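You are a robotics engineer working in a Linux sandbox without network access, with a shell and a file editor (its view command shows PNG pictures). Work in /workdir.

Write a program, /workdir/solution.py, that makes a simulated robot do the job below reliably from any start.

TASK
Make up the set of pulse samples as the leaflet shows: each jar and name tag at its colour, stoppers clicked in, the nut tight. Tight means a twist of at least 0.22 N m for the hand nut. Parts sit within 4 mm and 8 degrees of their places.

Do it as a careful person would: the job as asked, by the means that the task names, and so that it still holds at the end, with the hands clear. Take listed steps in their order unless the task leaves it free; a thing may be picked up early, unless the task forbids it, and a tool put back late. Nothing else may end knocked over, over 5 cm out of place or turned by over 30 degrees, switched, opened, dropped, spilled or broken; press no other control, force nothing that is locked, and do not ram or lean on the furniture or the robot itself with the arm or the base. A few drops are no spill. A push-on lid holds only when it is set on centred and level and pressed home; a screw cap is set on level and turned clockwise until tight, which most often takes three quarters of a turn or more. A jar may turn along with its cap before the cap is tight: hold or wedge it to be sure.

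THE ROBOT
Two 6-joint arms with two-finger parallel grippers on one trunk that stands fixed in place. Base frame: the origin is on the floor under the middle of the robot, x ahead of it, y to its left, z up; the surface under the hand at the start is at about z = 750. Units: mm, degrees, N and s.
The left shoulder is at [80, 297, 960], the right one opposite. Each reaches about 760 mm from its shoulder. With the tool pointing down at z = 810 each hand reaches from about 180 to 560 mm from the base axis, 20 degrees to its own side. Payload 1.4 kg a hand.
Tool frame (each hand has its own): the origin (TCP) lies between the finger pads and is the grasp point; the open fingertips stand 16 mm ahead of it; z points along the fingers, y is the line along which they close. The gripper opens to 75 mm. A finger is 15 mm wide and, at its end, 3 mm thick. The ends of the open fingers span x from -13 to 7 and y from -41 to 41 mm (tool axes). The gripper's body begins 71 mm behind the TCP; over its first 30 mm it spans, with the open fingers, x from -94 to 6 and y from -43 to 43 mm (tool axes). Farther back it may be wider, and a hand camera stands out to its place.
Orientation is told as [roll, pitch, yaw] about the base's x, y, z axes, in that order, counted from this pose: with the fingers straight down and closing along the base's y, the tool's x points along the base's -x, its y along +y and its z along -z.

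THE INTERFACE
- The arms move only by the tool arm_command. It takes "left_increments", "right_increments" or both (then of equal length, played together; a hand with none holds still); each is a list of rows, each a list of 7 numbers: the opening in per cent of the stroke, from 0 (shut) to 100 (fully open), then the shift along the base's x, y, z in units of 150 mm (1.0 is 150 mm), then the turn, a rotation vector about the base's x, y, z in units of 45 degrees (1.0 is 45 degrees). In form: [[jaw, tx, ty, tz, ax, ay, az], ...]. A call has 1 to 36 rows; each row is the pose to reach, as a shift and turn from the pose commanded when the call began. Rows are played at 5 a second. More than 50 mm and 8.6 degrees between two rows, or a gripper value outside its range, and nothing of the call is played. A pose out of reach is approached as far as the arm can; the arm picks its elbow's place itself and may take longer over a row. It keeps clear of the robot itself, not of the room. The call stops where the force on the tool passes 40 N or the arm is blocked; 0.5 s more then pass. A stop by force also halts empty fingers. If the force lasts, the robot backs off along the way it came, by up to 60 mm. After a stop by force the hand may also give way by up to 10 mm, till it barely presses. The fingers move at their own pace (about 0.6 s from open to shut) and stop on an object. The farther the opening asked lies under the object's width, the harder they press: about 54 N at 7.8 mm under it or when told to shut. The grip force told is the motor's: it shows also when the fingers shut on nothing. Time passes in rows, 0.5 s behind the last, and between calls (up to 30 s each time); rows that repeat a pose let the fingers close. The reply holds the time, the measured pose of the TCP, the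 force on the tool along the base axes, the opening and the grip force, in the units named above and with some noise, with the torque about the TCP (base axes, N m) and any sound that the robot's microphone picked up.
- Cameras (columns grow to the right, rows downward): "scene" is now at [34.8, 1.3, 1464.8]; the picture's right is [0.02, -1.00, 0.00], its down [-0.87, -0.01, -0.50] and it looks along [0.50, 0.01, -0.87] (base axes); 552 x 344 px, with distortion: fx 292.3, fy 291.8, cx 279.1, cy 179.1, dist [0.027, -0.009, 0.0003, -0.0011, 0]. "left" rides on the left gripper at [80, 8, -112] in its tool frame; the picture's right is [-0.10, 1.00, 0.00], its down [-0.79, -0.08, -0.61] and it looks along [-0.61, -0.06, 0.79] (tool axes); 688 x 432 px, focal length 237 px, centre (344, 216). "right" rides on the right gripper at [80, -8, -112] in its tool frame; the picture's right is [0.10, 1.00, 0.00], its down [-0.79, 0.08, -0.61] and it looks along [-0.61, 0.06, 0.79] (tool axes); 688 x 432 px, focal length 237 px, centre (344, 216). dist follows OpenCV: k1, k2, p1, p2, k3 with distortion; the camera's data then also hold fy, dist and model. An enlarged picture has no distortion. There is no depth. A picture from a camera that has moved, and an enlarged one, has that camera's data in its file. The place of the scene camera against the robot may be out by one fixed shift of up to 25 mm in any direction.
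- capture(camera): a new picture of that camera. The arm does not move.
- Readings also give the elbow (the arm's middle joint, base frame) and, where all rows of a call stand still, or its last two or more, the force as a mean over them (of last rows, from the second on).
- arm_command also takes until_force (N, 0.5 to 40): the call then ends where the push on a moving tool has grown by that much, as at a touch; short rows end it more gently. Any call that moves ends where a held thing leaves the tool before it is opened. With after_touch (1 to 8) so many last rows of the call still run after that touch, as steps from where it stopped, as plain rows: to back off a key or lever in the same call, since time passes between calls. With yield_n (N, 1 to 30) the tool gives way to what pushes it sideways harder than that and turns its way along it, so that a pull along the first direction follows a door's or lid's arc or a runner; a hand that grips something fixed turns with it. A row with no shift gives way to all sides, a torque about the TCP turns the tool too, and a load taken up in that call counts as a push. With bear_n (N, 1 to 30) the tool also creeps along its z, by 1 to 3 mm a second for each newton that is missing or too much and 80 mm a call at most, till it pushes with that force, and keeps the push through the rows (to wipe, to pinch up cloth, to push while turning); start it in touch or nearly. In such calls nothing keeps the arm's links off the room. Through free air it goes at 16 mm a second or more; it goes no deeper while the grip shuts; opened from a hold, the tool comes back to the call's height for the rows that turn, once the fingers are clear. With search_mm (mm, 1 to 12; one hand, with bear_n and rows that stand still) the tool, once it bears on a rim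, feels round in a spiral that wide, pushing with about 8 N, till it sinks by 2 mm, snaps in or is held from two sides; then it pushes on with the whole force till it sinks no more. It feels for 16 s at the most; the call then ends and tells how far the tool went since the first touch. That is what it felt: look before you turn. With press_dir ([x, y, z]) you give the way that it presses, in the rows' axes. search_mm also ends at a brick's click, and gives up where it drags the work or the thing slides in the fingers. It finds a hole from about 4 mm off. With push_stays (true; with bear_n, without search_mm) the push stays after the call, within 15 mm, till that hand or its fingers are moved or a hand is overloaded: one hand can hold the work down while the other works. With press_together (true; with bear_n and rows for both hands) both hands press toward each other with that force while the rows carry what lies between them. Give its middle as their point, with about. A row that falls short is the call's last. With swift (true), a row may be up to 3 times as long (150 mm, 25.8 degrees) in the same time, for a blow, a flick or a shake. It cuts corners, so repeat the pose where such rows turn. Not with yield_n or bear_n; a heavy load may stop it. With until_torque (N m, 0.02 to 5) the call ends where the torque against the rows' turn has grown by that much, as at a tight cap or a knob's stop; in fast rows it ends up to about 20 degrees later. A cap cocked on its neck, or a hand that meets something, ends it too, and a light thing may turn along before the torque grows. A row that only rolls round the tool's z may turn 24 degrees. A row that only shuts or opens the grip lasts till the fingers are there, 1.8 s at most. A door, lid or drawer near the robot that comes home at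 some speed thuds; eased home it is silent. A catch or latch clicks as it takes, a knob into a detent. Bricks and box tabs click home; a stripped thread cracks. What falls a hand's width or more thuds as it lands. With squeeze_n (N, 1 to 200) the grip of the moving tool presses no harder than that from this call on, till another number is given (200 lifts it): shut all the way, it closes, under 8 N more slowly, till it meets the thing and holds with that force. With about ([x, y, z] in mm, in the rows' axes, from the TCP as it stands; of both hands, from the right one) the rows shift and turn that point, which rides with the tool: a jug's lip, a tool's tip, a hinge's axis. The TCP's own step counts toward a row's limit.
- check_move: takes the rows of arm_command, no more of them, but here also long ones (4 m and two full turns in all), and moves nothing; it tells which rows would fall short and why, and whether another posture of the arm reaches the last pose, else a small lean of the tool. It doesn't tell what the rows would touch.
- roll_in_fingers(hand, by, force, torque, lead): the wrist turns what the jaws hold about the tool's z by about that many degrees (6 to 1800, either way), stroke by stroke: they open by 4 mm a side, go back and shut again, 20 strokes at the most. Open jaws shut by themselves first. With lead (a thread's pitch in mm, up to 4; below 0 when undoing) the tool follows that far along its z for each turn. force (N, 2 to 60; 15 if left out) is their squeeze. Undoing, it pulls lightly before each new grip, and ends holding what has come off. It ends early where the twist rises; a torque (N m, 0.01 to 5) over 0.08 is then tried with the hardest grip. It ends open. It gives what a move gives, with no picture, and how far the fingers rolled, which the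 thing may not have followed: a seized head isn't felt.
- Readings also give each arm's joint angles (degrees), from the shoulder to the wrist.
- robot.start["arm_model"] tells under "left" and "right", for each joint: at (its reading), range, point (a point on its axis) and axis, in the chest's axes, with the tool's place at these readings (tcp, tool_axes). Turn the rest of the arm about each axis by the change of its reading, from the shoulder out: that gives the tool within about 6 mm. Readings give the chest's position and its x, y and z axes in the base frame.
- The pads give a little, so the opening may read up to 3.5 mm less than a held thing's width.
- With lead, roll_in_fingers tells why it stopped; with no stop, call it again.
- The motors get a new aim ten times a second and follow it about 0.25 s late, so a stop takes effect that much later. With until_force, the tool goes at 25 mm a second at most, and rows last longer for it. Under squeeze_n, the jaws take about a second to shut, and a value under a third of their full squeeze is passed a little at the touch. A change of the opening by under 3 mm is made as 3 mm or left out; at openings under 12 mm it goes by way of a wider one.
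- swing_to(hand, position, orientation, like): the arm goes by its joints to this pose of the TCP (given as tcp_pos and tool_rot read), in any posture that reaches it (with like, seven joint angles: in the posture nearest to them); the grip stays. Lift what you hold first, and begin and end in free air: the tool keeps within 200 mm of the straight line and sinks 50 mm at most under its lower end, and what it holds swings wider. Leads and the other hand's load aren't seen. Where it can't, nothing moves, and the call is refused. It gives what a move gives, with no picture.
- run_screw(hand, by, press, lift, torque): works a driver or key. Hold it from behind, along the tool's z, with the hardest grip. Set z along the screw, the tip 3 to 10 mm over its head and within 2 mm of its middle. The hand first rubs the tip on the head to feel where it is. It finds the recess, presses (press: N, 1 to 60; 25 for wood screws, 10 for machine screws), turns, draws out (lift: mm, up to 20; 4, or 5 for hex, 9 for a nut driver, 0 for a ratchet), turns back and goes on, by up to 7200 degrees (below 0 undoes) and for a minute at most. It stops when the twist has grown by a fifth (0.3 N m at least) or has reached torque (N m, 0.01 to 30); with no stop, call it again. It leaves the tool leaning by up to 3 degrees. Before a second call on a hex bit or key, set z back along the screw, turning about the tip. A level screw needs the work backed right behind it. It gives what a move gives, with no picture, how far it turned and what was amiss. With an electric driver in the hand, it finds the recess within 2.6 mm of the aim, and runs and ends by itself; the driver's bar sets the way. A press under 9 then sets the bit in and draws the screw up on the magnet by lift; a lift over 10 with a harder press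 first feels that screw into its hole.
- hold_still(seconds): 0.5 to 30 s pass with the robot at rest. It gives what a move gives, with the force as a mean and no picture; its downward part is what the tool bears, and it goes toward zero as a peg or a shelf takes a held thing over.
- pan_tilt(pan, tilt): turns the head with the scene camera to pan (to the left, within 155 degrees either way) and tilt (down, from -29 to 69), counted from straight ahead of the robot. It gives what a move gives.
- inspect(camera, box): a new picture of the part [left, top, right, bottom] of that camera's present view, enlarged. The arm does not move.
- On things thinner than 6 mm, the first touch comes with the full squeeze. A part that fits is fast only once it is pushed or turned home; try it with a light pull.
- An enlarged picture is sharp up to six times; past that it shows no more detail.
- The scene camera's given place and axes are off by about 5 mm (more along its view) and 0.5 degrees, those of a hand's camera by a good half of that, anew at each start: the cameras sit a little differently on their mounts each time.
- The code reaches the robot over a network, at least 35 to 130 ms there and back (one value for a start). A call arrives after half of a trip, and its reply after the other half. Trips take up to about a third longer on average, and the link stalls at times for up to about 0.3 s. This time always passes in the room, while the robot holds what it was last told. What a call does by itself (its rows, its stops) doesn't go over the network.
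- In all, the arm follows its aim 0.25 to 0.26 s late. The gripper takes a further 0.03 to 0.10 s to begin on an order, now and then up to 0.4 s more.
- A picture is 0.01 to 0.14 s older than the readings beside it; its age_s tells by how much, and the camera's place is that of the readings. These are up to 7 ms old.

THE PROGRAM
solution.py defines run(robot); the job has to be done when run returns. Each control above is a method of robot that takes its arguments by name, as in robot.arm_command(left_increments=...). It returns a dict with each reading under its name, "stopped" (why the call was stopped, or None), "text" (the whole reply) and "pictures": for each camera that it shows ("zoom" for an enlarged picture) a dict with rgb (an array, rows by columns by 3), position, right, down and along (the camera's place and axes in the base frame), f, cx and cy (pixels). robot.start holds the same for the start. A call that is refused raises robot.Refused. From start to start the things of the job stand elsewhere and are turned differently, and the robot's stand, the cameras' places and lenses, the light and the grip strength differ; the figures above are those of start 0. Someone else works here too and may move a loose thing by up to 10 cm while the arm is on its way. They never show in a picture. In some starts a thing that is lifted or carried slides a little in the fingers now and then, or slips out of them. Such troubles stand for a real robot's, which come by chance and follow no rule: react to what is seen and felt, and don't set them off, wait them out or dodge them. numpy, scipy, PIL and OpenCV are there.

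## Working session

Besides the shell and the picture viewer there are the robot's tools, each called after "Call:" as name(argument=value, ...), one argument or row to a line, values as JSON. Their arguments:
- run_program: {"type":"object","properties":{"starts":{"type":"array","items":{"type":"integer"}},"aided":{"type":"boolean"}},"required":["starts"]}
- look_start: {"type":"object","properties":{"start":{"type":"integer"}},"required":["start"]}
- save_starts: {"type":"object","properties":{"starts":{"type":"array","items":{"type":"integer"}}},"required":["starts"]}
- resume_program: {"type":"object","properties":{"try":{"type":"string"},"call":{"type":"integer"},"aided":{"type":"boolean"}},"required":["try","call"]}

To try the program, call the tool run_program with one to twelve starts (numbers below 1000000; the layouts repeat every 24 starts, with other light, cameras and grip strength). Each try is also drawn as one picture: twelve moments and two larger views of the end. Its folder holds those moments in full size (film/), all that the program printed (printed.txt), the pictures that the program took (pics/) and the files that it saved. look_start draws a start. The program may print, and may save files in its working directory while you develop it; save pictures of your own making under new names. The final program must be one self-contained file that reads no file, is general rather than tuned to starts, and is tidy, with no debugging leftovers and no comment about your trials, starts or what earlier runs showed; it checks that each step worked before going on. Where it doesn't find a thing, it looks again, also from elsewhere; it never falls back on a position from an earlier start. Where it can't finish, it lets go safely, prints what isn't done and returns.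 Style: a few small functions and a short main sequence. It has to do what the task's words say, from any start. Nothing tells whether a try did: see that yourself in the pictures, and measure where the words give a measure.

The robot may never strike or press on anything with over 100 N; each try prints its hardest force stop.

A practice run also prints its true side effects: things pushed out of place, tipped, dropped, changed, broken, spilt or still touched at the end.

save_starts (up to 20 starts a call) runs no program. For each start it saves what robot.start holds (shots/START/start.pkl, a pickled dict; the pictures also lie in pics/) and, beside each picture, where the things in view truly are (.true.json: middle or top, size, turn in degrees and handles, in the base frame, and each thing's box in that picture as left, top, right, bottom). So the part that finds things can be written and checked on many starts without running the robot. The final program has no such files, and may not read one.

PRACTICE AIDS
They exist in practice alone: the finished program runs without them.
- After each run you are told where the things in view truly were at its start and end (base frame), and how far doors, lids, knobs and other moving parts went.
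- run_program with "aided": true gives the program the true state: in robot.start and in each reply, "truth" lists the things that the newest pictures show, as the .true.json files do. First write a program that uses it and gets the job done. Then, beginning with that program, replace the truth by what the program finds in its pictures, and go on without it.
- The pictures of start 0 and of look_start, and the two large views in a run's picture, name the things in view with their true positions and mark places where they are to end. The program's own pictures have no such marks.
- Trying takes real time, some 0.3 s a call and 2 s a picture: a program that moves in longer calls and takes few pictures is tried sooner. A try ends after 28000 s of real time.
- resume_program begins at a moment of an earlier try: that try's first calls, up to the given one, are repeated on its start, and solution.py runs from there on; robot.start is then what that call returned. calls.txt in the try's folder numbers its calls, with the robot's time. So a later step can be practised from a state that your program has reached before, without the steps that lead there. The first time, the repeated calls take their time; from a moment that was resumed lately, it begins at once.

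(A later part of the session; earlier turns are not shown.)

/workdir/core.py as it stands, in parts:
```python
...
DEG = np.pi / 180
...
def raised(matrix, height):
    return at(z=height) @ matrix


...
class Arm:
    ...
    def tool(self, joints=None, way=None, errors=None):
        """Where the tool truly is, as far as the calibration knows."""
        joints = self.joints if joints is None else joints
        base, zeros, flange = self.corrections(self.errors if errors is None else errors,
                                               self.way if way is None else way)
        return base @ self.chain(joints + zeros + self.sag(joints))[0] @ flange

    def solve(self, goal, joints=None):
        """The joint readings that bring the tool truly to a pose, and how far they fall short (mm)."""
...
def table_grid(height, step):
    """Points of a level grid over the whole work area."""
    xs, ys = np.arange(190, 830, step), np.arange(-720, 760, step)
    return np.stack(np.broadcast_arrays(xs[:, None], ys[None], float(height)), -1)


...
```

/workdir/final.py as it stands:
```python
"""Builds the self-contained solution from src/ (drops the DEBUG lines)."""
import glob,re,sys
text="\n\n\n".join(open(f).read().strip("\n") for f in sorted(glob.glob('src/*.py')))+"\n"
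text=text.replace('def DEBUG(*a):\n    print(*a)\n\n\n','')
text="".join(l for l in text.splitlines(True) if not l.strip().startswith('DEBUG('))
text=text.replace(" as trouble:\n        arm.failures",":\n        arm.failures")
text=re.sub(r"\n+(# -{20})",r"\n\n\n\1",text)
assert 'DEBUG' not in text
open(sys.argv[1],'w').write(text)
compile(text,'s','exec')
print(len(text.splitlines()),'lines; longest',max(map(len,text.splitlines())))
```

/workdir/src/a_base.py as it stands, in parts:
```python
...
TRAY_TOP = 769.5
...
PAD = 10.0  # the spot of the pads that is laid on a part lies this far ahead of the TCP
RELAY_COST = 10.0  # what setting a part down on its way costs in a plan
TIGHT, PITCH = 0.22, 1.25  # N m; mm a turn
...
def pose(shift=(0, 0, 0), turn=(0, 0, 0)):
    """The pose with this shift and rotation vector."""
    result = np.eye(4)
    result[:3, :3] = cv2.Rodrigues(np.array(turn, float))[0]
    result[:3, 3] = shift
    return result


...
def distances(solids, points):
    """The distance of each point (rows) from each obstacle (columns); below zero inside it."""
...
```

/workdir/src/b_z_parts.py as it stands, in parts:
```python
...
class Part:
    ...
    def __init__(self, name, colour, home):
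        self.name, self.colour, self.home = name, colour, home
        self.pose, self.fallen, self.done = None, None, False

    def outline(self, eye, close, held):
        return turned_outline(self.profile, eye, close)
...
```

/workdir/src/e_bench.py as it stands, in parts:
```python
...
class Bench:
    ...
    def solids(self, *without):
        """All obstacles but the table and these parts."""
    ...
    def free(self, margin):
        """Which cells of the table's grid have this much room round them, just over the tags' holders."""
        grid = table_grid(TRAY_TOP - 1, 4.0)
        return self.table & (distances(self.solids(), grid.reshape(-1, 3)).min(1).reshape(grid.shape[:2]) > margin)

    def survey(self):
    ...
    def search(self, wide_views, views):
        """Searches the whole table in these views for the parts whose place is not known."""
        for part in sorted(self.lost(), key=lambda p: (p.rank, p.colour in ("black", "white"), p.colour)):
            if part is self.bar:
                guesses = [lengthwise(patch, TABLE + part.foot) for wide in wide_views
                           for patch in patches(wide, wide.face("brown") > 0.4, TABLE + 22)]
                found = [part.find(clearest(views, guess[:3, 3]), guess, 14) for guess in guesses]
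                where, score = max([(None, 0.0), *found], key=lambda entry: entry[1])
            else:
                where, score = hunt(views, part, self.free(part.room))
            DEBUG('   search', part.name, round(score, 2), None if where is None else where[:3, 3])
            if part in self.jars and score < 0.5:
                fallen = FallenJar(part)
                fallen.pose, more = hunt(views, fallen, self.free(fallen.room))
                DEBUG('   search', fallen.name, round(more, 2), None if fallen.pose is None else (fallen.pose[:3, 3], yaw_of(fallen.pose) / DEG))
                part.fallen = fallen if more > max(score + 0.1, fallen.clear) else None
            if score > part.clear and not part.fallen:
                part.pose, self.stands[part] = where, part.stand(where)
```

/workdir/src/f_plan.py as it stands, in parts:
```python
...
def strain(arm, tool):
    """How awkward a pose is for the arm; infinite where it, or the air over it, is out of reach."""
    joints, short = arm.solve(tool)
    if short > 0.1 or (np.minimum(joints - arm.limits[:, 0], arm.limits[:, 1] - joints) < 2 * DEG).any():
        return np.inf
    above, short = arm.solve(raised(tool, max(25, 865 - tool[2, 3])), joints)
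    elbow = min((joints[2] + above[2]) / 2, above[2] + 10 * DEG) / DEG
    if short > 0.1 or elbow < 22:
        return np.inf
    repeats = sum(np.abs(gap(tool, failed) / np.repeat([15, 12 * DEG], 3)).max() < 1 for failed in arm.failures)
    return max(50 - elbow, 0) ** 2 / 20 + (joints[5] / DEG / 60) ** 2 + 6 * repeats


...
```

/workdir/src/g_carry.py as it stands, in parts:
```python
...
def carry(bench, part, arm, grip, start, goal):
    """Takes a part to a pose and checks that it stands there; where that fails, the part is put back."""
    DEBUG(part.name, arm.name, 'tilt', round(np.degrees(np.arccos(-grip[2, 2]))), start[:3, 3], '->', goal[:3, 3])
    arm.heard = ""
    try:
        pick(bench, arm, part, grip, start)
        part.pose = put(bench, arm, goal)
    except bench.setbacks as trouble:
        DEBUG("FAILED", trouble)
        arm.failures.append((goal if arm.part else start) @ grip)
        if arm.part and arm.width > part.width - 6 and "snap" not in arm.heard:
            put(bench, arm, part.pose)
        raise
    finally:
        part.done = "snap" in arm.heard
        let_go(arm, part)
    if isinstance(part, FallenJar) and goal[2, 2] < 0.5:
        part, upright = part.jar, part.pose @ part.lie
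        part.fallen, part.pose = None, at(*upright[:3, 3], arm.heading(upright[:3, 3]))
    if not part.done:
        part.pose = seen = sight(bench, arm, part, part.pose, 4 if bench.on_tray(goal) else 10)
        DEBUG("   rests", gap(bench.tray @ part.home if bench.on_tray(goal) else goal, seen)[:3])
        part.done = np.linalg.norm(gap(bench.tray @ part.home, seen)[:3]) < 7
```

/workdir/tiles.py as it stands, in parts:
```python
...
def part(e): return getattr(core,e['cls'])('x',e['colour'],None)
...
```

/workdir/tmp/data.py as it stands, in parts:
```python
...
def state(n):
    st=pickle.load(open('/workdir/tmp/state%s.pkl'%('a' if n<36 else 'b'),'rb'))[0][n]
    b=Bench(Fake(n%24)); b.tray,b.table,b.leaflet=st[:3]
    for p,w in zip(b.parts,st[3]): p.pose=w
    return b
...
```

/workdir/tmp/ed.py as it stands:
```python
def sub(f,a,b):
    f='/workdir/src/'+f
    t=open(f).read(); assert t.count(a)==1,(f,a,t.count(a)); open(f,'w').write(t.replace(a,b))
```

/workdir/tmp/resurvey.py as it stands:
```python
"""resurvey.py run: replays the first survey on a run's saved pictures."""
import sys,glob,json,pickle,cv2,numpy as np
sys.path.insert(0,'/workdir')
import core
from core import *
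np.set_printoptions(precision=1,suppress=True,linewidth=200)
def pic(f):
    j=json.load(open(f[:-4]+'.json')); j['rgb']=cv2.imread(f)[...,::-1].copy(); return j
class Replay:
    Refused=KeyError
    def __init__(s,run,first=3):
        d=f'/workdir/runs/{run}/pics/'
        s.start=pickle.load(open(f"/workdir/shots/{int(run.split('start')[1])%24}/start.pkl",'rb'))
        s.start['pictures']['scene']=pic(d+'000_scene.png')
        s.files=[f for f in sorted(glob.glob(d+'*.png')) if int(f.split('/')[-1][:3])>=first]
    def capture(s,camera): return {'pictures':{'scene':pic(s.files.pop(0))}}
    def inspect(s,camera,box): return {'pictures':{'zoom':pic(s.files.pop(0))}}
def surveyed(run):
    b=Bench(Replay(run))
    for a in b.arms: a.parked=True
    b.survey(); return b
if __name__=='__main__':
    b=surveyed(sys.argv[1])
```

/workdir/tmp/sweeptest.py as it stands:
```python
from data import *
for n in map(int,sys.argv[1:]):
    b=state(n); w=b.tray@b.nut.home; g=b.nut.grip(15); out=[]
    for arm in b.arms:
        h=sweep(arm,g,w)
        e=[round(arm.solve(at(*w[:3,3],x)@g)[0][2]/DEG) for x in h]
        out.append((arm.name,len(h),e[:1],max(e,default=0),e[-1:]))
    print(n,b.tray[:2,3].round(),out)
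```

```bash
cd /workdir/tmp && python3 - <<'E'
from ed import sub
sub('f_plan.py','max(50 - elbow, 0) ** 2 / 20','max(45 - elbow, 0) ** 2 / 7')
E
cd .. && ./build.sh && cd tmp; python3 sweeptest.py 29 33 38 41 44; (python3 plantest.py $(seq 24 35) > p2a.txt & python3 plantest.py $(seq 36 47) > p2b.txt; wait); cat p2a.txt p2b.txt > p2.txt; cat p2.txt | sed 's/|g L20(6,3)//; s/|y L20(6,3)//; s/s R15|//g'
```

```text
29 [460.  -7.] [('left', 15, [44], 55, [44]), ('right', 19, [44], 59, [44])]
33 [472. -15.] [('left', 7, [42], 44, [42]), ('right', 17, [43], 56, [43])]
38 [464.  -5.] [('left', 15, [42], 53, [42]), ('right', 17, [43], 56, [43])]
41 [469. -18.] [('left', 7, [42], 45, [42]), ('right', 17, [47], 59, [46])]
44 [466. -13.] [('left', 11, [42], 49, [42]), ('right', 17, [46], 58, [45])]
24 r L15|o L15 R15|w L20|g L15|b L15|y L35 L15|s R25|s R15 L15|s R30 L15|b L15|r R15 L15|w R25|o R15|k L24 lean14 y149 tab2.7|h L44 L15 26s
25 r L15|w L20|o L30|b L15|g L15|y L30|s R20|s R15 L15|s R20 L15|s R35 L15|b L15|r R20 L15|w L25|o R25|k L24 lean14 y149 tab2.7|h L35 L15 24s
26 w L20|r L15|g L15|y L15|b L15|o L15 R15|s R25|s R15 L15|s R15 L15|b L15|r R15 L15|w R25|o R20|k L24 lean14 y149 tab2.7|h L15 15s
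27 r L15|o L15 R15|w L25|g L15|b L15|y L25|s R25|s R35|s R40 L15|b L25|r R15 L20|w R25|o R15|k R37 lean23 y-149 tab0.8|h L15 19s
28 r L15|w L15|b L15|o L15|g L15|y L30|s R25|s R15 L15|s R15 L15|s R30 L15|b L15|r R15 L15|w L25|o R25|k L33 lean14 y0 tab2.4|h L40 L15 21s
29 r L0|o L15 R15|w L30|g L15|b L15|y L20|s R20|s R30|s R30 L15|b L25|r R25|w R20|o R15|k L33 lean14 y133 tab2.2|h L15 15s
30 r L15|w L25|o L15 R15|g L15|b L15|y L35 L15|s R20[e75,40]|s R35|s R55 L15|b L20|r R30|w R25|o R15|k R33 lean14 y-149 tab2.2|h L40 R15 24s
31 o L15 R15|r L15|w L15 R15|g L15|y L15 R15|b L20|s R25|s R48 L15|b R30|r R15|g L25|y L25|w R15|o R15|k R24 lean14 y-149 tab2.5|h L10 R15 22s
32 w L15|r L15|b L15|o L25|g L15|y L20|s R30|s R30 L15|s R48 L15|b L15|r R15 L15|w R25|o R20|k R24 lean14 y-133 tab2.7|h L25 L15 20s
33 w L15 R15|r L15|b L15|o L15 R15|g L15|y L25|s R20|s R30|s R20 L15|b L25|r R25|w R25|o R15|k L33 lean14 y149 tab2.0|h L15[e59,35] 17s
34 r L15|w L25|g L15|o L15 R15|b L15|y L30|s R25|s R35|s R40 L15|b L15|r R15 L20|w R25|o R20|k L26 lean17 y149 tab1.2|h L15 19s
35 r L15|w L15|o L20|g L15|b L20|y L20|s R25|s R15 L15|s R15 L15|s R25 L15|b L15|r R20 L15|w L25|o R30|k L26 lean17 y149 tab1.4|h L25 L15 19s
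36 o L15 R15|w R20|r L15|y L15 R15|g L15|b L15|s R15 R15|s R20|s R30|b R25|r R15|g L25|y L30|w R20|o R15|k R34 lean17 y0 tab1.3|h L55 R15 25s
37 r L15|o L15 R15|w L15 R15|y L15 R15|g L15|b L15|s R15[e78,38]|s R44 L15|b R25|r R15|y L30|w R15|o R15|k R15 lean11 y-25 tab4.7|h L30 R15 23s
38 w L15 R15|o L15 R15|r L15|b L15|g L15|y L30|s R20|s R30|s R20 L15|b L25|r R25|w R20|o R15|k L24 lean14 y149 tab2.6|h L25 R15 22s
39 r L15|w L15|b L15|o L15|y L25|g L25|s L15|s R25|s R15 L15|s R15 L15|s R25 L15|b L15|r R25 L15|g L25|w L20|o L30|k L24 lean14 y25 tab2.9|h L15 15s
40 w L25|r L15|o L15 R15|g L15|y L15|b L25|s R20[e105,36]|s R15 L15|s R30 L15|b L20|r R15 L20|w R25|o R15|k L17 lean14 y149 tab3.5|h L15 16s
41 r L15|w L15 R15|o L15 R15|y L25|g L15|b L15|s R20|s R25[e61,35]|s R44 L15|b L25[e41,116]|r R25|w R15|o R15|k R36 lean20 y-149 tab0.9|h L25 R15 21s
42 o L15 R15|r L5|g L15|w L30|b L15|y L20|s R25|s R25 L15|b L15|r R20|w R20|o R15|k L24 lean14 y133 tab2.8|h L15 13s
43 r L15|w L25|o L15 R15|b L15|g L15|y L15|s R25|s R25 L15|s R48 L15|b L20|r R15 L20|w R20|o R15|k L24 lean14 y149 tab2.7|h L35 L15 20s
44 r L15|o L15 R15|g L15|w L30|b L15|y L20|s R20|s R30|s R48 L15|b L20|r R25|w R15|o R15|k R33 lean14 y-149 tab2.3|h L20 18s
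45 r L15|g L15|o L15 R15|w L15 R15|b L15|y L25|s R20|s R48 L15|b R25|r R15|w R15|o R15|k R32 lean11 y0 tab3.3|h L20 18s
46 r L15|o L25|w L15|g L15|y L15|b L20|s R30|s R15 L15|s R52 L15|b L15|r R15 L15|w R25|o R15|k L24 lean14 y149 tab2.6|h L40 L15 17s
47 r L15|w L25|o L15 R15|g L15|b L15|y L20|s R20[e123,40]|s R15 L15|s R20 L15|b L20|r R15 L20|w R20|o R15|k L17 lean14 y149 tab3.4|h L35 L15 17s
```

```bash
cd /workdir/tmp && python3 - <<'E'
from ed import sub
sub('f_plan.py','''    above, short = arm.solve(raised(tool, max(25, 865 - tool[2, 3])), joints)
    elbow = min((joints[2] + above[2]) / 2, above[2] + 10 * DEG) / DEG
    if short > 0.1 or elbow < 22:
''','''    above, short = arm.solve(raised(tool, np.clip(865 - tool[2, 3], 25, 45)), joints)
    elbow = min(joints[2], above[2]) / DEG
    if short > 0.1 or elbow < 22:
''')
sub('f_plan.py','max(45 - elbow, 0) ** 2 / 7','max(45 - elbow, 0) ** 2 / 10')
E
cd .. && ./build.sh && cd tmp; python3 sweeptest.py 29 33 38 41 44; (python3 plantest.py $(seq 24 35) > p2a.txt & python3 plantest.py $(seq 36 47) > p2b.txt; wait); cat p2a.txt p2b.txt > p2.txt; cat p2.txt | sed 's/|g L20(6,3)//; s/|y L20(6,3)//; s/s R15|//g'
```

```text
29 [460.  -7.] [('left', 13, [47], 55, [47]), ('right', 17, [47], 59, [47])]
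33 [472. -15.] [('left', 3, [44], 44, [44]), ('right', 15, [46], 56, [46])]
38 [464.  -5.] [('left', 13, [45], 53, [45]), ('right', 15, [46], 56, [46])]
41 [469. -18.] [('left', 4, [43], 45, [44]), ('right', 17, [47], 59, [46])]
44 [466. -13.] [('left', 9, [45], 49, [45]), ('right', 17, [46], 58, [45])]
24 r L15|o L15 R15|w L25|g L15|b L15|y L35 L15|s R25|s R15 L15|s R30 L15|b L15|r R15 L15|w R20|o R15|k L24 lean14 y133 tab2.7|h L44 L15 24s
25 r L15|w L20|o L30|b L15|g L15|y L30|s R20|s R15 L15|s R20 L15|s R35 L15|b L15|r R20 L15|w L25|o R25|k L24 lean14 y133 tab2.7|h L35 L15 21s
26 w L20|r L15|g L15|y L15|b L15|o L15 R15|s R25|s R15 L15|s R15 L15|b L15|r R15 L15|w R25|o R20|k L24 lean14 y133 tab2.7|h L15 14s
27 r L15|o L15 R15|w L25|g L15|b L15|y L25|s R25|s R35|s R40 L15|b L25|r R15 L20|w R20|o R15|k R36 lean20 y-149 tab0.9|h L15 18s
28 r L15|w L15|b L15|o L15|g L15|y L30|s R25|s R15 L15|s R15 L15|s R25 L15|b L15|r R15 L15|w L20|o R25|k L24 lean14 y25 tab2.8|h L40 L15 19s
29 r L0|o L15 R15|w L30|g L15|b L15|y L20|s R20|s R30|s R30 L15|b L25|r R25|w R20|o R15|k L24 lean14 y149 tab2.7|h L15 15s
30 r L15|w L25|o L15 R15|g L15|b L15|y L35 L15|s R20[e75,40]|s R35|s R55 L15|b L20|r R30|w R25|o R15|k R33 lean14 y-149 tab2.2|h L40 L15 25s
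31 o L15 R15|r L15|w L15 R15|g L15|y L15 R15|b L20|s R25|s R44 L15|b R30|r R15|y L25|w R15|o R15|k R24 lean14 y-149 tab2.5|h L10 R15 23s
32 w L15|r L15|b L15|o L25|g L15|y L20|s R30|s R30 L15|s R48 L15|b L15|r R15 L15|w R25|o R20|k R17 lean14 y-149 tab3.4|h L25 L15 20s
33 w L15 R15|r L15|b L15|o L15 R15|g L15|y L25|s R20|s R30|s R20 L15|b L25|r R20[e69,39]|w R20[e40,106]|o R15|k L33 lean14 y149 tab2.0|h L15[e59,35] 19s
34 r L15|w L25|g L15|o L15 R15|b L15|y L30|s R25|s R35|s R35 L15|b L15|r R15 L20|w R25|o R20|k L20 lean17 y149 tab2.0|h L15 22s
35 r L15|w L15|o L20|g L15|b L20|y L20|s R25|s R15 L15|s R15 L15|s R25 L15|b L15|r R20 L15|w L25|o R30|k L33[e42,107] lean14 y149 tab2.2|h L25 L15 18s
36 o L15 R15|w R20|r L15|y L15 R15|g L15|b L15|s R15 R15|s R20|s R30|b R25|r R15|g L25|y L30|w R20|o R15|k R17 lean14 y-149 tab3.7|h L52[e37,148] R15 23s
37 r L15|o L15 R15|w L15 R15|y L15 R15|g L15|b L15|s R20|s R44 L15|b R25|r R15|y L30|w R15|o R15|k R15 lean11 y0 tab4.8|h L30 R15 21s
38 w L15 R15|o L15 R15|r L15|b L15|g L15|y L30|s R20|s R30|s R20 L15|b L25|r R25|w R20|o R15|k L24 lean14 y149 tab2.6|h L25 R15 20s
39 r L15|w L15|b L15|o L15|y L25|g L25|s L15|s R25|s R15 L15|s R15 L15|s R25 L15|b L15|r R25 L15|g L25|w L20|o L25[e40,79]|k L24 lean14 y0 tab2.9|h L15 14s
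40 w L25|r L15|o L15 R15|g L15|y L15|b L25|s R25|s R15 L15|s R30 L15|b L20|r R15 L20|w R20|o R15|k L17 lean14 y149 tab3.5|h L15 15s
41 r L15|w L15 R15|o L15 R15|y L25|g L15|b L15|s R20|s R30|s R44 L15|b L25[e41,116]|r R25|w R15|o R15|k R34[e41,110] lean17 y-149 tab1.0|h L25 R15 21s
42 o L15 R15|r L5|g L15|w L30|b L15|y L20|s R25|s R25 L15|b L15|r R20|w R20|o R15|k L24 lean14 y133 tab2.8|h L15 14s
43 r L15|w L25|o L15 R15|b L15|g L15|y L15|s R25|s R25 L15|s R48 L15|b L20|r R15 L20|w R20|o R15|k L24 lean14 y149 tab2.7|h L35 L15 21s
44 r L15|o L15 R15|g L15|w L30|b L15|y L20|s R20|s R30|s R48 L15|b L20|r R25|w R15|o R15|k R33 lean14 y-149 tab2.3|h L20 19s
45 r L15|g L15|o L15 R15|w L15 R15|b L15|y L25|s R20|s R48 L15|b R25|r R15|w R15|o R15|k R32 lean11 y0 tab3.3|h L20 18s
46 r L15|o L25|w L20|g L15|y L15|b L20|s R30|s R15 L15|s R52 L15|b L15|r R15 L15|w R25|o R15|k L24 lean14 y149 tab2.6|h L35 L15 17s
47 r L15|w L25|o L15 R15|g L15|b L15|y L15|s R20[e123,40]|s R15 L15|s R15 L15|b L20|r R15 L20|w R20|o R15|k L17 lean14 y149 tab3.4|h L35 L15 18s
```

```bash
cd /workdir/tmp && python3 - <<'E'
from ed import sub
sub('b_z_parts.py','''        self.pose, self.fallen, self.done = None, None, False
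''','''        self.pose, self.fallen, self.done = None, None, False
        self.doubted = False  # whether a step with it has failed, so that it may have fallen over
''')
sub('e_bench.py','''            if part in self.jars and score < 0.5:
''','''            if part in self.jars and score < (0.5 if part.doubted else part.clear):
''')
sub('g_carry.py','''        arm.failures.append((goal if arm.part else start) @ grip)
''','''        arm.failures.append((goal if arm.part else start) @ grip)
        part.doubted = True
''')
sub('e_bench.py','''        """Which cells of the table's grid have this much room round them, just over the tags' holders."""
        grid = table_grid(TRAY_TOP - 1, 4.0)
        return self.table & (distances(self.solids(), grid.reshape(-1, 3)).min(1).reshape(grid.shape[:2]) > margin)
''','''        """Which cells of the table's grid are in reach and have this much room round them, over the tags' holders."""
        grid = table_grid(TRAY_TOP - 1, 4.0)
        room = distances(self.solids(), grid.reshape(-1, 3)).min(1).reshape(grid.shape[:2])
        far = np.min([np.linalg.norm(grid[..., :2] - arm.points[0, :2], axis=2) for arm in self.arms], 0)
        return self.table & (room > margin) & (far < REACH)
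''')
sub('a_base.py','''RELAY_COST =''','''REACH = 750.0  # no hand gets at a part that stands farther from its shoulder
RELAY_COST =''')
E
cd .. && ./build.sh && python3 tmp/resurvey.py 035_start213; cd tmp; python3 - <<'E'
from data import *
m=[]
for n in range(24,48):
    b=state(n)
    m.append(max((min(np.hypot(*(p.pose[:2,3]-a.points[0,:2])) for a in b.arms),p.name) for p in b.parts))
print(sorted(m)[-5:])
E
```

```text
   search keeper bar 0.74 [623.8 -97.  764. ]
   search green name tag 0.94 [558.8  25.9 754. ]
   search orange name tag 0.98 [ 550.3 -200.6  754. ]
   search red name tag 0.99 [ 551.1 -266.8  754. ]
   search yellow name tag 0.97 [556.8  92.  754. ]
   search black name tag 0.63 [560.7 -40.5 754. ]
   search white name tag 0.8 [ 549.9 -134.8  754. ]
   search stopper of the black jar 0.95 [ 602.3 -471.1  750. ]
   search stopper of the red jar 0.94 [ 743.2 -318.1  750. ]
   search stopper of the green jar 0.93 [ 548.3 -399.1  750. ]
   search stopper of the yellow jar 0.92 [ 423.3 -412.6  750. ]
   search stopper of the white jar 0.91 [ 305.6 -419.9  750. ]
   search stopper of the orange jar 0.91 [ 510.3 -486.1  750. ]
   search green jar 0.62 [384.2 201.4 750. ]
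   search orange jar 0.65 [427.4 400.6 750. ]
   search red jar 0.64 [313.  262.6 750. ]
   search yellow jar 0.67 [613.  391.5 750. ]
   search black jar 0.57 [533.6 319.7 750. ]
   search white jar 0.47 [456.  288.7 750. ]
   search hand nut 0.8 [540.4 236.2 750. ]
[(np.float64(666.1830830225807), 'stopper of the orange jar'), (np.float64(667.6571571650941), 'keeper bar'), (np.float64(669.0892438394301), 'stopper of the yellow jar'), (np.float64(695.613345796624), 'hand nut'), (np.float64(696.121152811996), 'stopper of the orange jar')]
```

```bash
cd /workdir/tmp && python3 - <<'E'
from ed import sub
sub('b_z_parts.py','''        self.pose, self.fallen, self.done = None, None, False
        self.doubted = False  # whether a step with it has failed, so that it may have fallen over
''','''        self.pose, self.fallen, self.handled, self.done = None, None, False, False
''')
sub('e_bench.py','part.doubted','part.handled')
sub('g_carry.py','''        part.doubted = True
''','')
sub('g_carry.py','''    arm.heard = ""
    try:''','''    arm.heard, part.handled = "", True
    try:''')
E
cd .. && ./build.sh && python3 final.py tmp/final_049.py && cp tmp/sol_full.py solution.py
```

```text
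1599 lines; longest 120
```

Call:
run_program(
  starts=[206,200,213,230],
)

```text
start 206: the program ran to its end; ended at 1448 s after 609 calls; force stops 0; side effects: none; picture: runs/049_start206/film.png
truly, at the start (base frame, mm): black sample jar middle [523.0, 353.0, 781.0], turned 178.0 degrees; black name tag middle [553.0, 35.0, 772.0], turned -85.0 degrees; red sample jar middle [401.0, 264.0, 781.0], turned 145.0 degrees; red name tag middle [533.0, -248.0, 772.0], turned -98.0 degrees; green sample jar middle [572.0, 283.0, 781.0], turned 166.0 degrees; green name tag middle [548.0, 101.0, 772.0], turned -85.0 degrees; yellow sample jar middle [604.0, 495.0, 781.0], turned 165.0 degrees; yellow name tag middle [543.0, 166.0, 772.0], turned -85.0 degrees; white sample jar middle [281.0, 294.0, 781.0], turned 68.0 degrees; white name tag middle [552.0, -117.0, 772.0], turned -98.0 degrees; orange sample jar middle [376.0, 336.0, 781.0], turned -178.0 degrees; orange name tag middle [543.0, -183.0, 772.0], turned -98.0 degrees; keeper bar middle [619.0, 3.0, 769.0], turned -90.0 degrees; small stopper middle [330.0, -325.0, 765.0], turned 122.0 degrees; small stopper middle [304.0, -521.0, 765.0], turned -43.0 degrees; small stopper middle [441.0, -317.0, 765.0], turned -25.0 degrees
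truly, at the end (base frame, mm): black sample jar middle [461.0, 162.0, 789.0], turned 167.0 degrees; black name tag middle [415.0, 162.0, 776.0], turned -90.0 degrees; red sample jar middle [460.0, 94.0, 789.0], turned 124.0 degrees; red name tag middle [414.0, 95.0, 776.0], turned -90.0 degrees; green sample jar middle [461.0, 29.0, 789.0], turned 89.0 degrees; green name tag middle [415.0, 29.0, 776.0], turned -90.0 degrees; yellow sample jar middle [460.0, -70.0, 789.0], turned 102.0 degrees; yellow name tag middle [414.0, -70.0, 776.0], turned -90.0 degrees; white sample jar middle [460.0, -137.0, 789.0], turned 49.0 degrees; white name tag middle [414.0, -136.0, 776.0], turned -90.0 degrees; orange sample jar middle [460.0, -204.0, 789.0], turned 41.0 degrees; orange name tag middle [414.0, -202.0, 776.0], turned -90.0 degrees; keeper bar middle [460.0, -19.0, 829.0], turned -90.0 degrees; small stopper middle [460.0, -204.0, 826.0], turned 141.0 degrees; small stopper middle [460.0, -137.0, 826.0], turned 21.0 degrees; small stopper middle [460.0, -70.0, 826.0], turned 7.0 degrees
The set is made up; the wrist read 0.53 N m against the nut.
real 2423s calls 609

start 200: the program ran to its end; ended at 1539 s after 621 calls; force stops 0; side effects: none; picture: runs/049_start200/film.png
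truly, at the start (base frame, mm): black sample jar middle [469.0, 442.0, 781.0], turned -71.0 degrees; black name tag middle [543.0, 133.0, 772.0], turned -90.0 degrees; red sample jar middle [329.0, 247.0, 781.0], turned -93.0 degrees; red name tag middle [547.0, -144.0, 772.0], turned -90.0 degrees; green name tag middle [544.0, 199.0, 772.0], turned -90.0 degrees; yellow sample jar middle [564.0, 531.0, 781.0], turned -58.0 degrees; yellow name tag middle [544.0, 265.0, 772.0], turned -90.0 degrees; white sample jar middle [261.0, 397.0, 781.0], turned 42.0 degrees; white name tag middle [547.0, -12.0, 772.0], turned -90.0 degrees; orange sample jar middle [397.0, 592.0, 781.0], turned 42.0 degrees; orange name tag middle [547.0, -78.0, 772.0], turned -90.0 degrees; keeper bar middle [625.0, -26.0, 769.0], turned -91.0 degrees; small stopper middle [387.0, -270.0, 765.0], turned 1.0 degrees; small stopper middle [404.0, -373.0, 765.0], turned 168.0 degrees; small stopper middle [509.0, -275.0, 765.0], turned -23.0 degrees; small stopper middle [595.0, -441.0, 765.0], turned 172.0 degrees
truly, at the end (base frame, mm): black sample jar middle [460.0, 263.0, 789.0], turned -94.0 degrees; black name tag middle [414.0, 262.0, 776.0], turned -90.0 degrees; red sample jar middle [460.0, 197.0, 789.0], turned -64.0 degrees; red name tag middle [414.0, 196.0, 776.0], turned -90.0 degrees; green sample jar middle [459.0, 131.0, 789.0], turned 100.0 degrees; green name tag middle [414.0, 130.0, 776.0], turned -90.0 degrees; yellow sample jar middle [459.0, 29.0, 789.0], turned -146.0 degrees; yellow name tag middle [413.0, 31.0, 776.0], turned -90.0 degrees; white sample jar middle [459.0, -36.0, 789.0], turned -53.0 degrees; white name tag middle [414.0, -36.0, 776.0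], turned -90.0 degrees; orange sample jar middle [461.0, -101.0, 789.0], turned -59.0 degrees; orange name tag middle [414.0, -102.0, 776.0], turned -90.0 degrees; keeper bar middle [460.0, 82.0, 829.0], turned -89.0 degrees; small stopper middle [461.0, -101.0, 826.0], turned 20.0 degrees; small stopper middle [459.0, -36.0, 826.0], turned -147.0 degrees; small stopper middle [459.0, 29.0, 826.0], turned 12.0 degrees
The set is made up; the wrist read 0.59 N m against the nut.
real 2609s calls 621

start 213: the program ran to its end; ended at 1552 s after 661 calls; force stops 0; side effects: none; picture: runs/049_start213/film.png
truly, at the start (base frame, mm): black name tag middle [557.0, -31.0, 772.0], turned -88.0 degrees; red sample jar middle [308.0, 272.0, 781.0], turned -17.0 degrees; red name tag middle [547.0, -257.0, 772.0], turned -89.0 degrees; green sample jar middle [380.0, 211.0, 781.0], turned 4.0 degrees; green name tag middle [555.0, 35.0, 772.0], turned -88.0 degrees; yellow sample jar middle [609.0, 402.0, 781.0], turned -60.0 degrees; yellow name tag middle [553.0, 101.0, 772.0], turned -88.0 degrees; white sample jar middle [452.0, 299.0, 781.0], turned -169.0 degrees; white name tag middle [546.0, -125.0, 772.0], turned -89.0 degrees; orange sample jar middle [423.0, 411.0, 781.0], turned -95.0 degrees; orange name tag middle [546.0, -191.0, 772.0], turned -89.0 degrees; keeper bar middle [620.0, -88.0, 769.0], turned -91.0 degrees; small stopper middle [544.0, -390.0, 765.0], turned -49.0 degrees; small stopper middle [301.0, -410.0, 765.0], turned -68.0 degrees; small stopper middle [418.0, -403.0, 765.0], turned 35.0 degrees; small stopper middle [506.0, -477.0, 765.0], turned -38.0 degrees
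truly, at the end (base frame, mm): black sample jar middle [461.0, 111.0, 789.0], turned 55.0 degrees; black name tag middle [414.0, 112.0, 776.0], turned -90.0 degrees; red sample jar middle [460.0, 45.0, 789.0], turned -41.0 degrees; red name tag middle [414.0, 46.0, 776.0], turned -90.0 degrees; green sample jar middle [459.0, -20.0, 789.0], turned -49.0 degrees; green name tag middle [414.0, -20.0, 776.0], turned -90.0 degrees; yellow sample jar middle [460.0, -119.0, 789.0], turned -121.0 degrees; yellow name tag middle [414.0, -120.0, 776.0], turned -90.0 degrees; white sample jar middle [461.0, -187.0, 789.0], turned 89.0 degrees; white name tag middle [414.0, -186.0, 776.0], turned -90.0 degrees; orange sample jar middle [460.0, -253.0, 789.0], turned 152.0 degrees; orange name tag middle [414.0, -252.0, 776.0], turned -90.0 degrees; keeper bar middle [461.0, -70.0, 829.0], turned -90.0 degrees; small stopper middle [459.0, -20.0, 826.0], turned -4.0 degrees; small stopper middle [460.0, -253.0, 826.0], turned -7.0 degrees; small stopper middle [461.0, -187.0, 826.0], turned 67.0 degrees
Setback: it found no way there; nothing moved
Setback: the tray is not where it was
The set is made up; the wrist read 0.51 N m against the nut.
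real 2509s calls 661

start 230: the program ran to its end; ended at 995 s after 477 calls; force stops 0; side effects: none; picture: runs/049_start230/film.png
truly, at the start (base frame, mm): black sample jar middle [523.0, 353.0, 781.0], turned 178.0 degrees; black name tag middle [553.0, 35.0, 772.0], turned -85.0 degrees; red sample jar middle [401.0, 264.0, 781.0], turned 145.0 degrees; red name tag middle [533.0, -248.0, 772.0], turned -98.0 degrees; green sample jar middle [572.0, 283.0, 781.0], turned 166.0 degrees; green name tag middle [548.0, 101.0, 772.0], turned -85.0 degrees; yellow sample jar middle [604.0, 495.0, 781.0], turned 165.0 degrees; yellow name tag middle [543.0, 167.0, 772.0], turned -85.0 degrees; white sample jar middle [281.0, 294.0, 781.0], turned 68.0 degrees; white name tag middle [552.0, -117.0, 772.0], turned -98.0 degrees; orange sample jar middle [376.0, 336.0, 781.0], turned -178.0 degrees; orange name tag middle [543.0, -182.0, 772.0], turned -98.0 degrees; keeper bar middle [619.0, 3.0, 769.0], turned -90.0 degrees; small stopper middle [330.0, -325.0, 765.0], turned 122.0 degrees; small stopper middle [305.0, -521.0, 765.0], turned -43.0 degrees; small stopper middle [441.0, -317.0, 765.0], turned -25.0 degrees
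truly, at the end (base frame, mm): black sample jar middle [461.0, 163.0, 789.0], turned 167.0 degrees; black name tag middle [553.0, 35.0, 772.0], turned -85.0 degrees; red sample jar middle [460.0, 96.0, 789.0], turned 127.0 degrees; red name tag middle [533.0, -248.0, 772.0], turned -98.0 degrees; green sample jar middle [459.0, 29.0, 789.0], turned 89.0 degrees; green name tag middle [548.0, 101.0, 772.0], turned -85.0 degrees; yellow sample jar middle [460.0, -70.0, 789.0], turned 101.0 degrees; yellow name tag middle [543.0, 167.0, 772.0], turned -85.0 degrees; white sample jar middle [460.0, -137.0, 789.0], turned 46.0 degrees; white name tag middle [552.0, -117.0, 772.0], turned -98.0 degrees; orange sample jar middle [459.0, -203.0, 789.0], turned 99.0 degrees; orange name tag middle [543.0, -182.0, 772.0], turned -98.0 degrees; keeper bar middle [619.0, 3.0, 769.0], turned -90.0 degrees; small stopper middle [459.0, -203.0, 826.0], turned 141.0 degrees; small stopper middle [460.0, -137.0, 826.0], turned 21.0 degrees; small stopper middle [460.0, -70.0, 826.0], turned 7.0 degrees
Setback: the orange jar is not where it was
Setback: the black name tag is not where it was
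Setback: the black name tag is not where it was
Setback: the black name tag is not where it was
Setback: the black name tag is not where it was
Setback: the black name tag is not where it was
Setback: the black name tag is not where it was
Not done: black name tag, red name tag, green name tag, yellow name tag, white name tag, orange name tag, keeper bar, hand nut, tightening the nut
real 1448s calls 477
```

```bash
cd /workdir; grep -n "black name tag\|FAILED\|SETBACK" runs/049_start230/log.txt | head -60; grep -n -B6 -A3 "SETBACK" runs/049_start213/log.txt
```

```text
6:   search black name tag 0.6 [556.63  27.92 754.  ]
26:   search black name tag 0.89 [ 200.68 -693.82  754.  ]
88:FAILED the orange jar is not where it was
89:SETBACK the orange jar is not where it was
95:   search black name tag 0.87 [ 200.68 -693.82  754.  ]
350:black name tag right tilt 20 [ 200.68 -693.82  754.  ] -> [418.26  88.29 757.53]
351:   [392] see black name tag: 0.07 d[ 0.12 11.65 -0.  ] r[ 0.   -0.    0.75]
352:FAILED the black name tag is not where it was
353:SETBACK the black name tag is not where it was
359:   search black name tag 0.92 [ 210.54 -690.91  754.  ]
362:black name tag right tilt 20 [ 210.54 -690.91  754.  ] -> [418.14  88.4  757.52]
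363:   [408] see black name tag: 0.08 d[5.55 6.71 0.09] r[-0.  0. -1.]
364:FAILED the black name tag is not where it was
365:SETBACK the black name tag is not where it was
371:   search black name tag 0.91 [ 208.82 -690.25  754.  ]
374:black name tag right tilt 20 [ 208.82 -690.25  754.  ] -> [418.15  88.39 757.51]
375:   [424] see black name tag: 0.10 d[-2.14 10.39 -0.03] r[ 0.   -0.   -2.49]
376:FAILED the black name tag is not where it was
377:SETBACK the black name tag is not where it was
383:   search black name tag 0.93 [ 208.88 -690.93  754.  ]
386:black name tag right tilt 40 [ 208.88 -690.93  754.  ] -> [418.08 154.4  757.51]
387:   [440] see black name tag: 0.00 d[0. 0. 0.] r[ 0.  0. -0.]
388:FAILED the black name tag is not where it was
389:SETBACK the black name tag is not where it was
395:   search black name tag 0.9 [ 207.05 -688.75  754.  ]
398:black name tag right tilt 20 [ 207.05 -688.75  754.  ] -> [418.15  88.41 757.5 ]
399:   [456] see black name tag: 0.07 d[ 3.89 11.92  0.06] r[-0.01  0.    1.53]
400:FAILED the black name tag is not where it was
401:SETBACK the black name tag is not where it was
407:   search black name tag 0.92 [ 209.   -691.17  754.  ]
410:black name tag right tilt 40 [ 209.   -691.17  754.  ] -> [418.09 154.4  757.5 ]
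411:   [472] see black name tag: 0.00 d[0. 0. 0.] r[0. 0. 0.]
412:FAILED the black name tag is not where it was
413:SETBACK the black name tag is not where it was
353-   lowered [-1.44 -1.1   0.47]
354-   [399] see red name tag: 0.94 d[ 0.89 -2.46  2.38] r[ 0.04  0.03 -0.5 ]
355-   rests [ 0.92 -1.34  2.86]
356-CHECKPOINT 399 t=None
357-green name tag left tilt 25 [558.77  25.91 754.  ] -> [418.76 -29.71 757.51]
358-FAILED it found no way there; nothing moved
359:SETBACK it found no way there; nothing moved
360-   search keeper bar 0.71 [623.72 -97.01 763.99]
361-   search green name tag 0.93 [558.53  26.31 754.  ]
362-   search orange name tag 0.98 [ 550.01 -200.7   754.  ]
--
447-   [501] held keeper bar: 0.88 d[-0.06 -0.31  0.8 ] r[-0.04  0.   -0.02]
448-   tray [ 1.37  0.81  0.77 -0.06  0.03 -0.24] 29
449-FAILED the tray is not where it was
450-   [503] held keeper bar: 0.84 d[ 0.01 -0.92  0.36] r[-0.02  0.    0.02]
451-   hover error [ 0.87 -3.92 -2.5 ] [ 0.47  0.04 -0.16]
452-   lowered [ 0.43  0.6  -0.11]
453:SETBACK the tray is not where it was
454-   search keeper bar 0.73 [622.72 -96.02 763.99]
455-   search hand nut 0.8 [540.54 236.16 750.  ]
456-keeper bar right tilt 33 [622.72 -96.02 763.99] -> [464.44 -79.65 823.51]
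```

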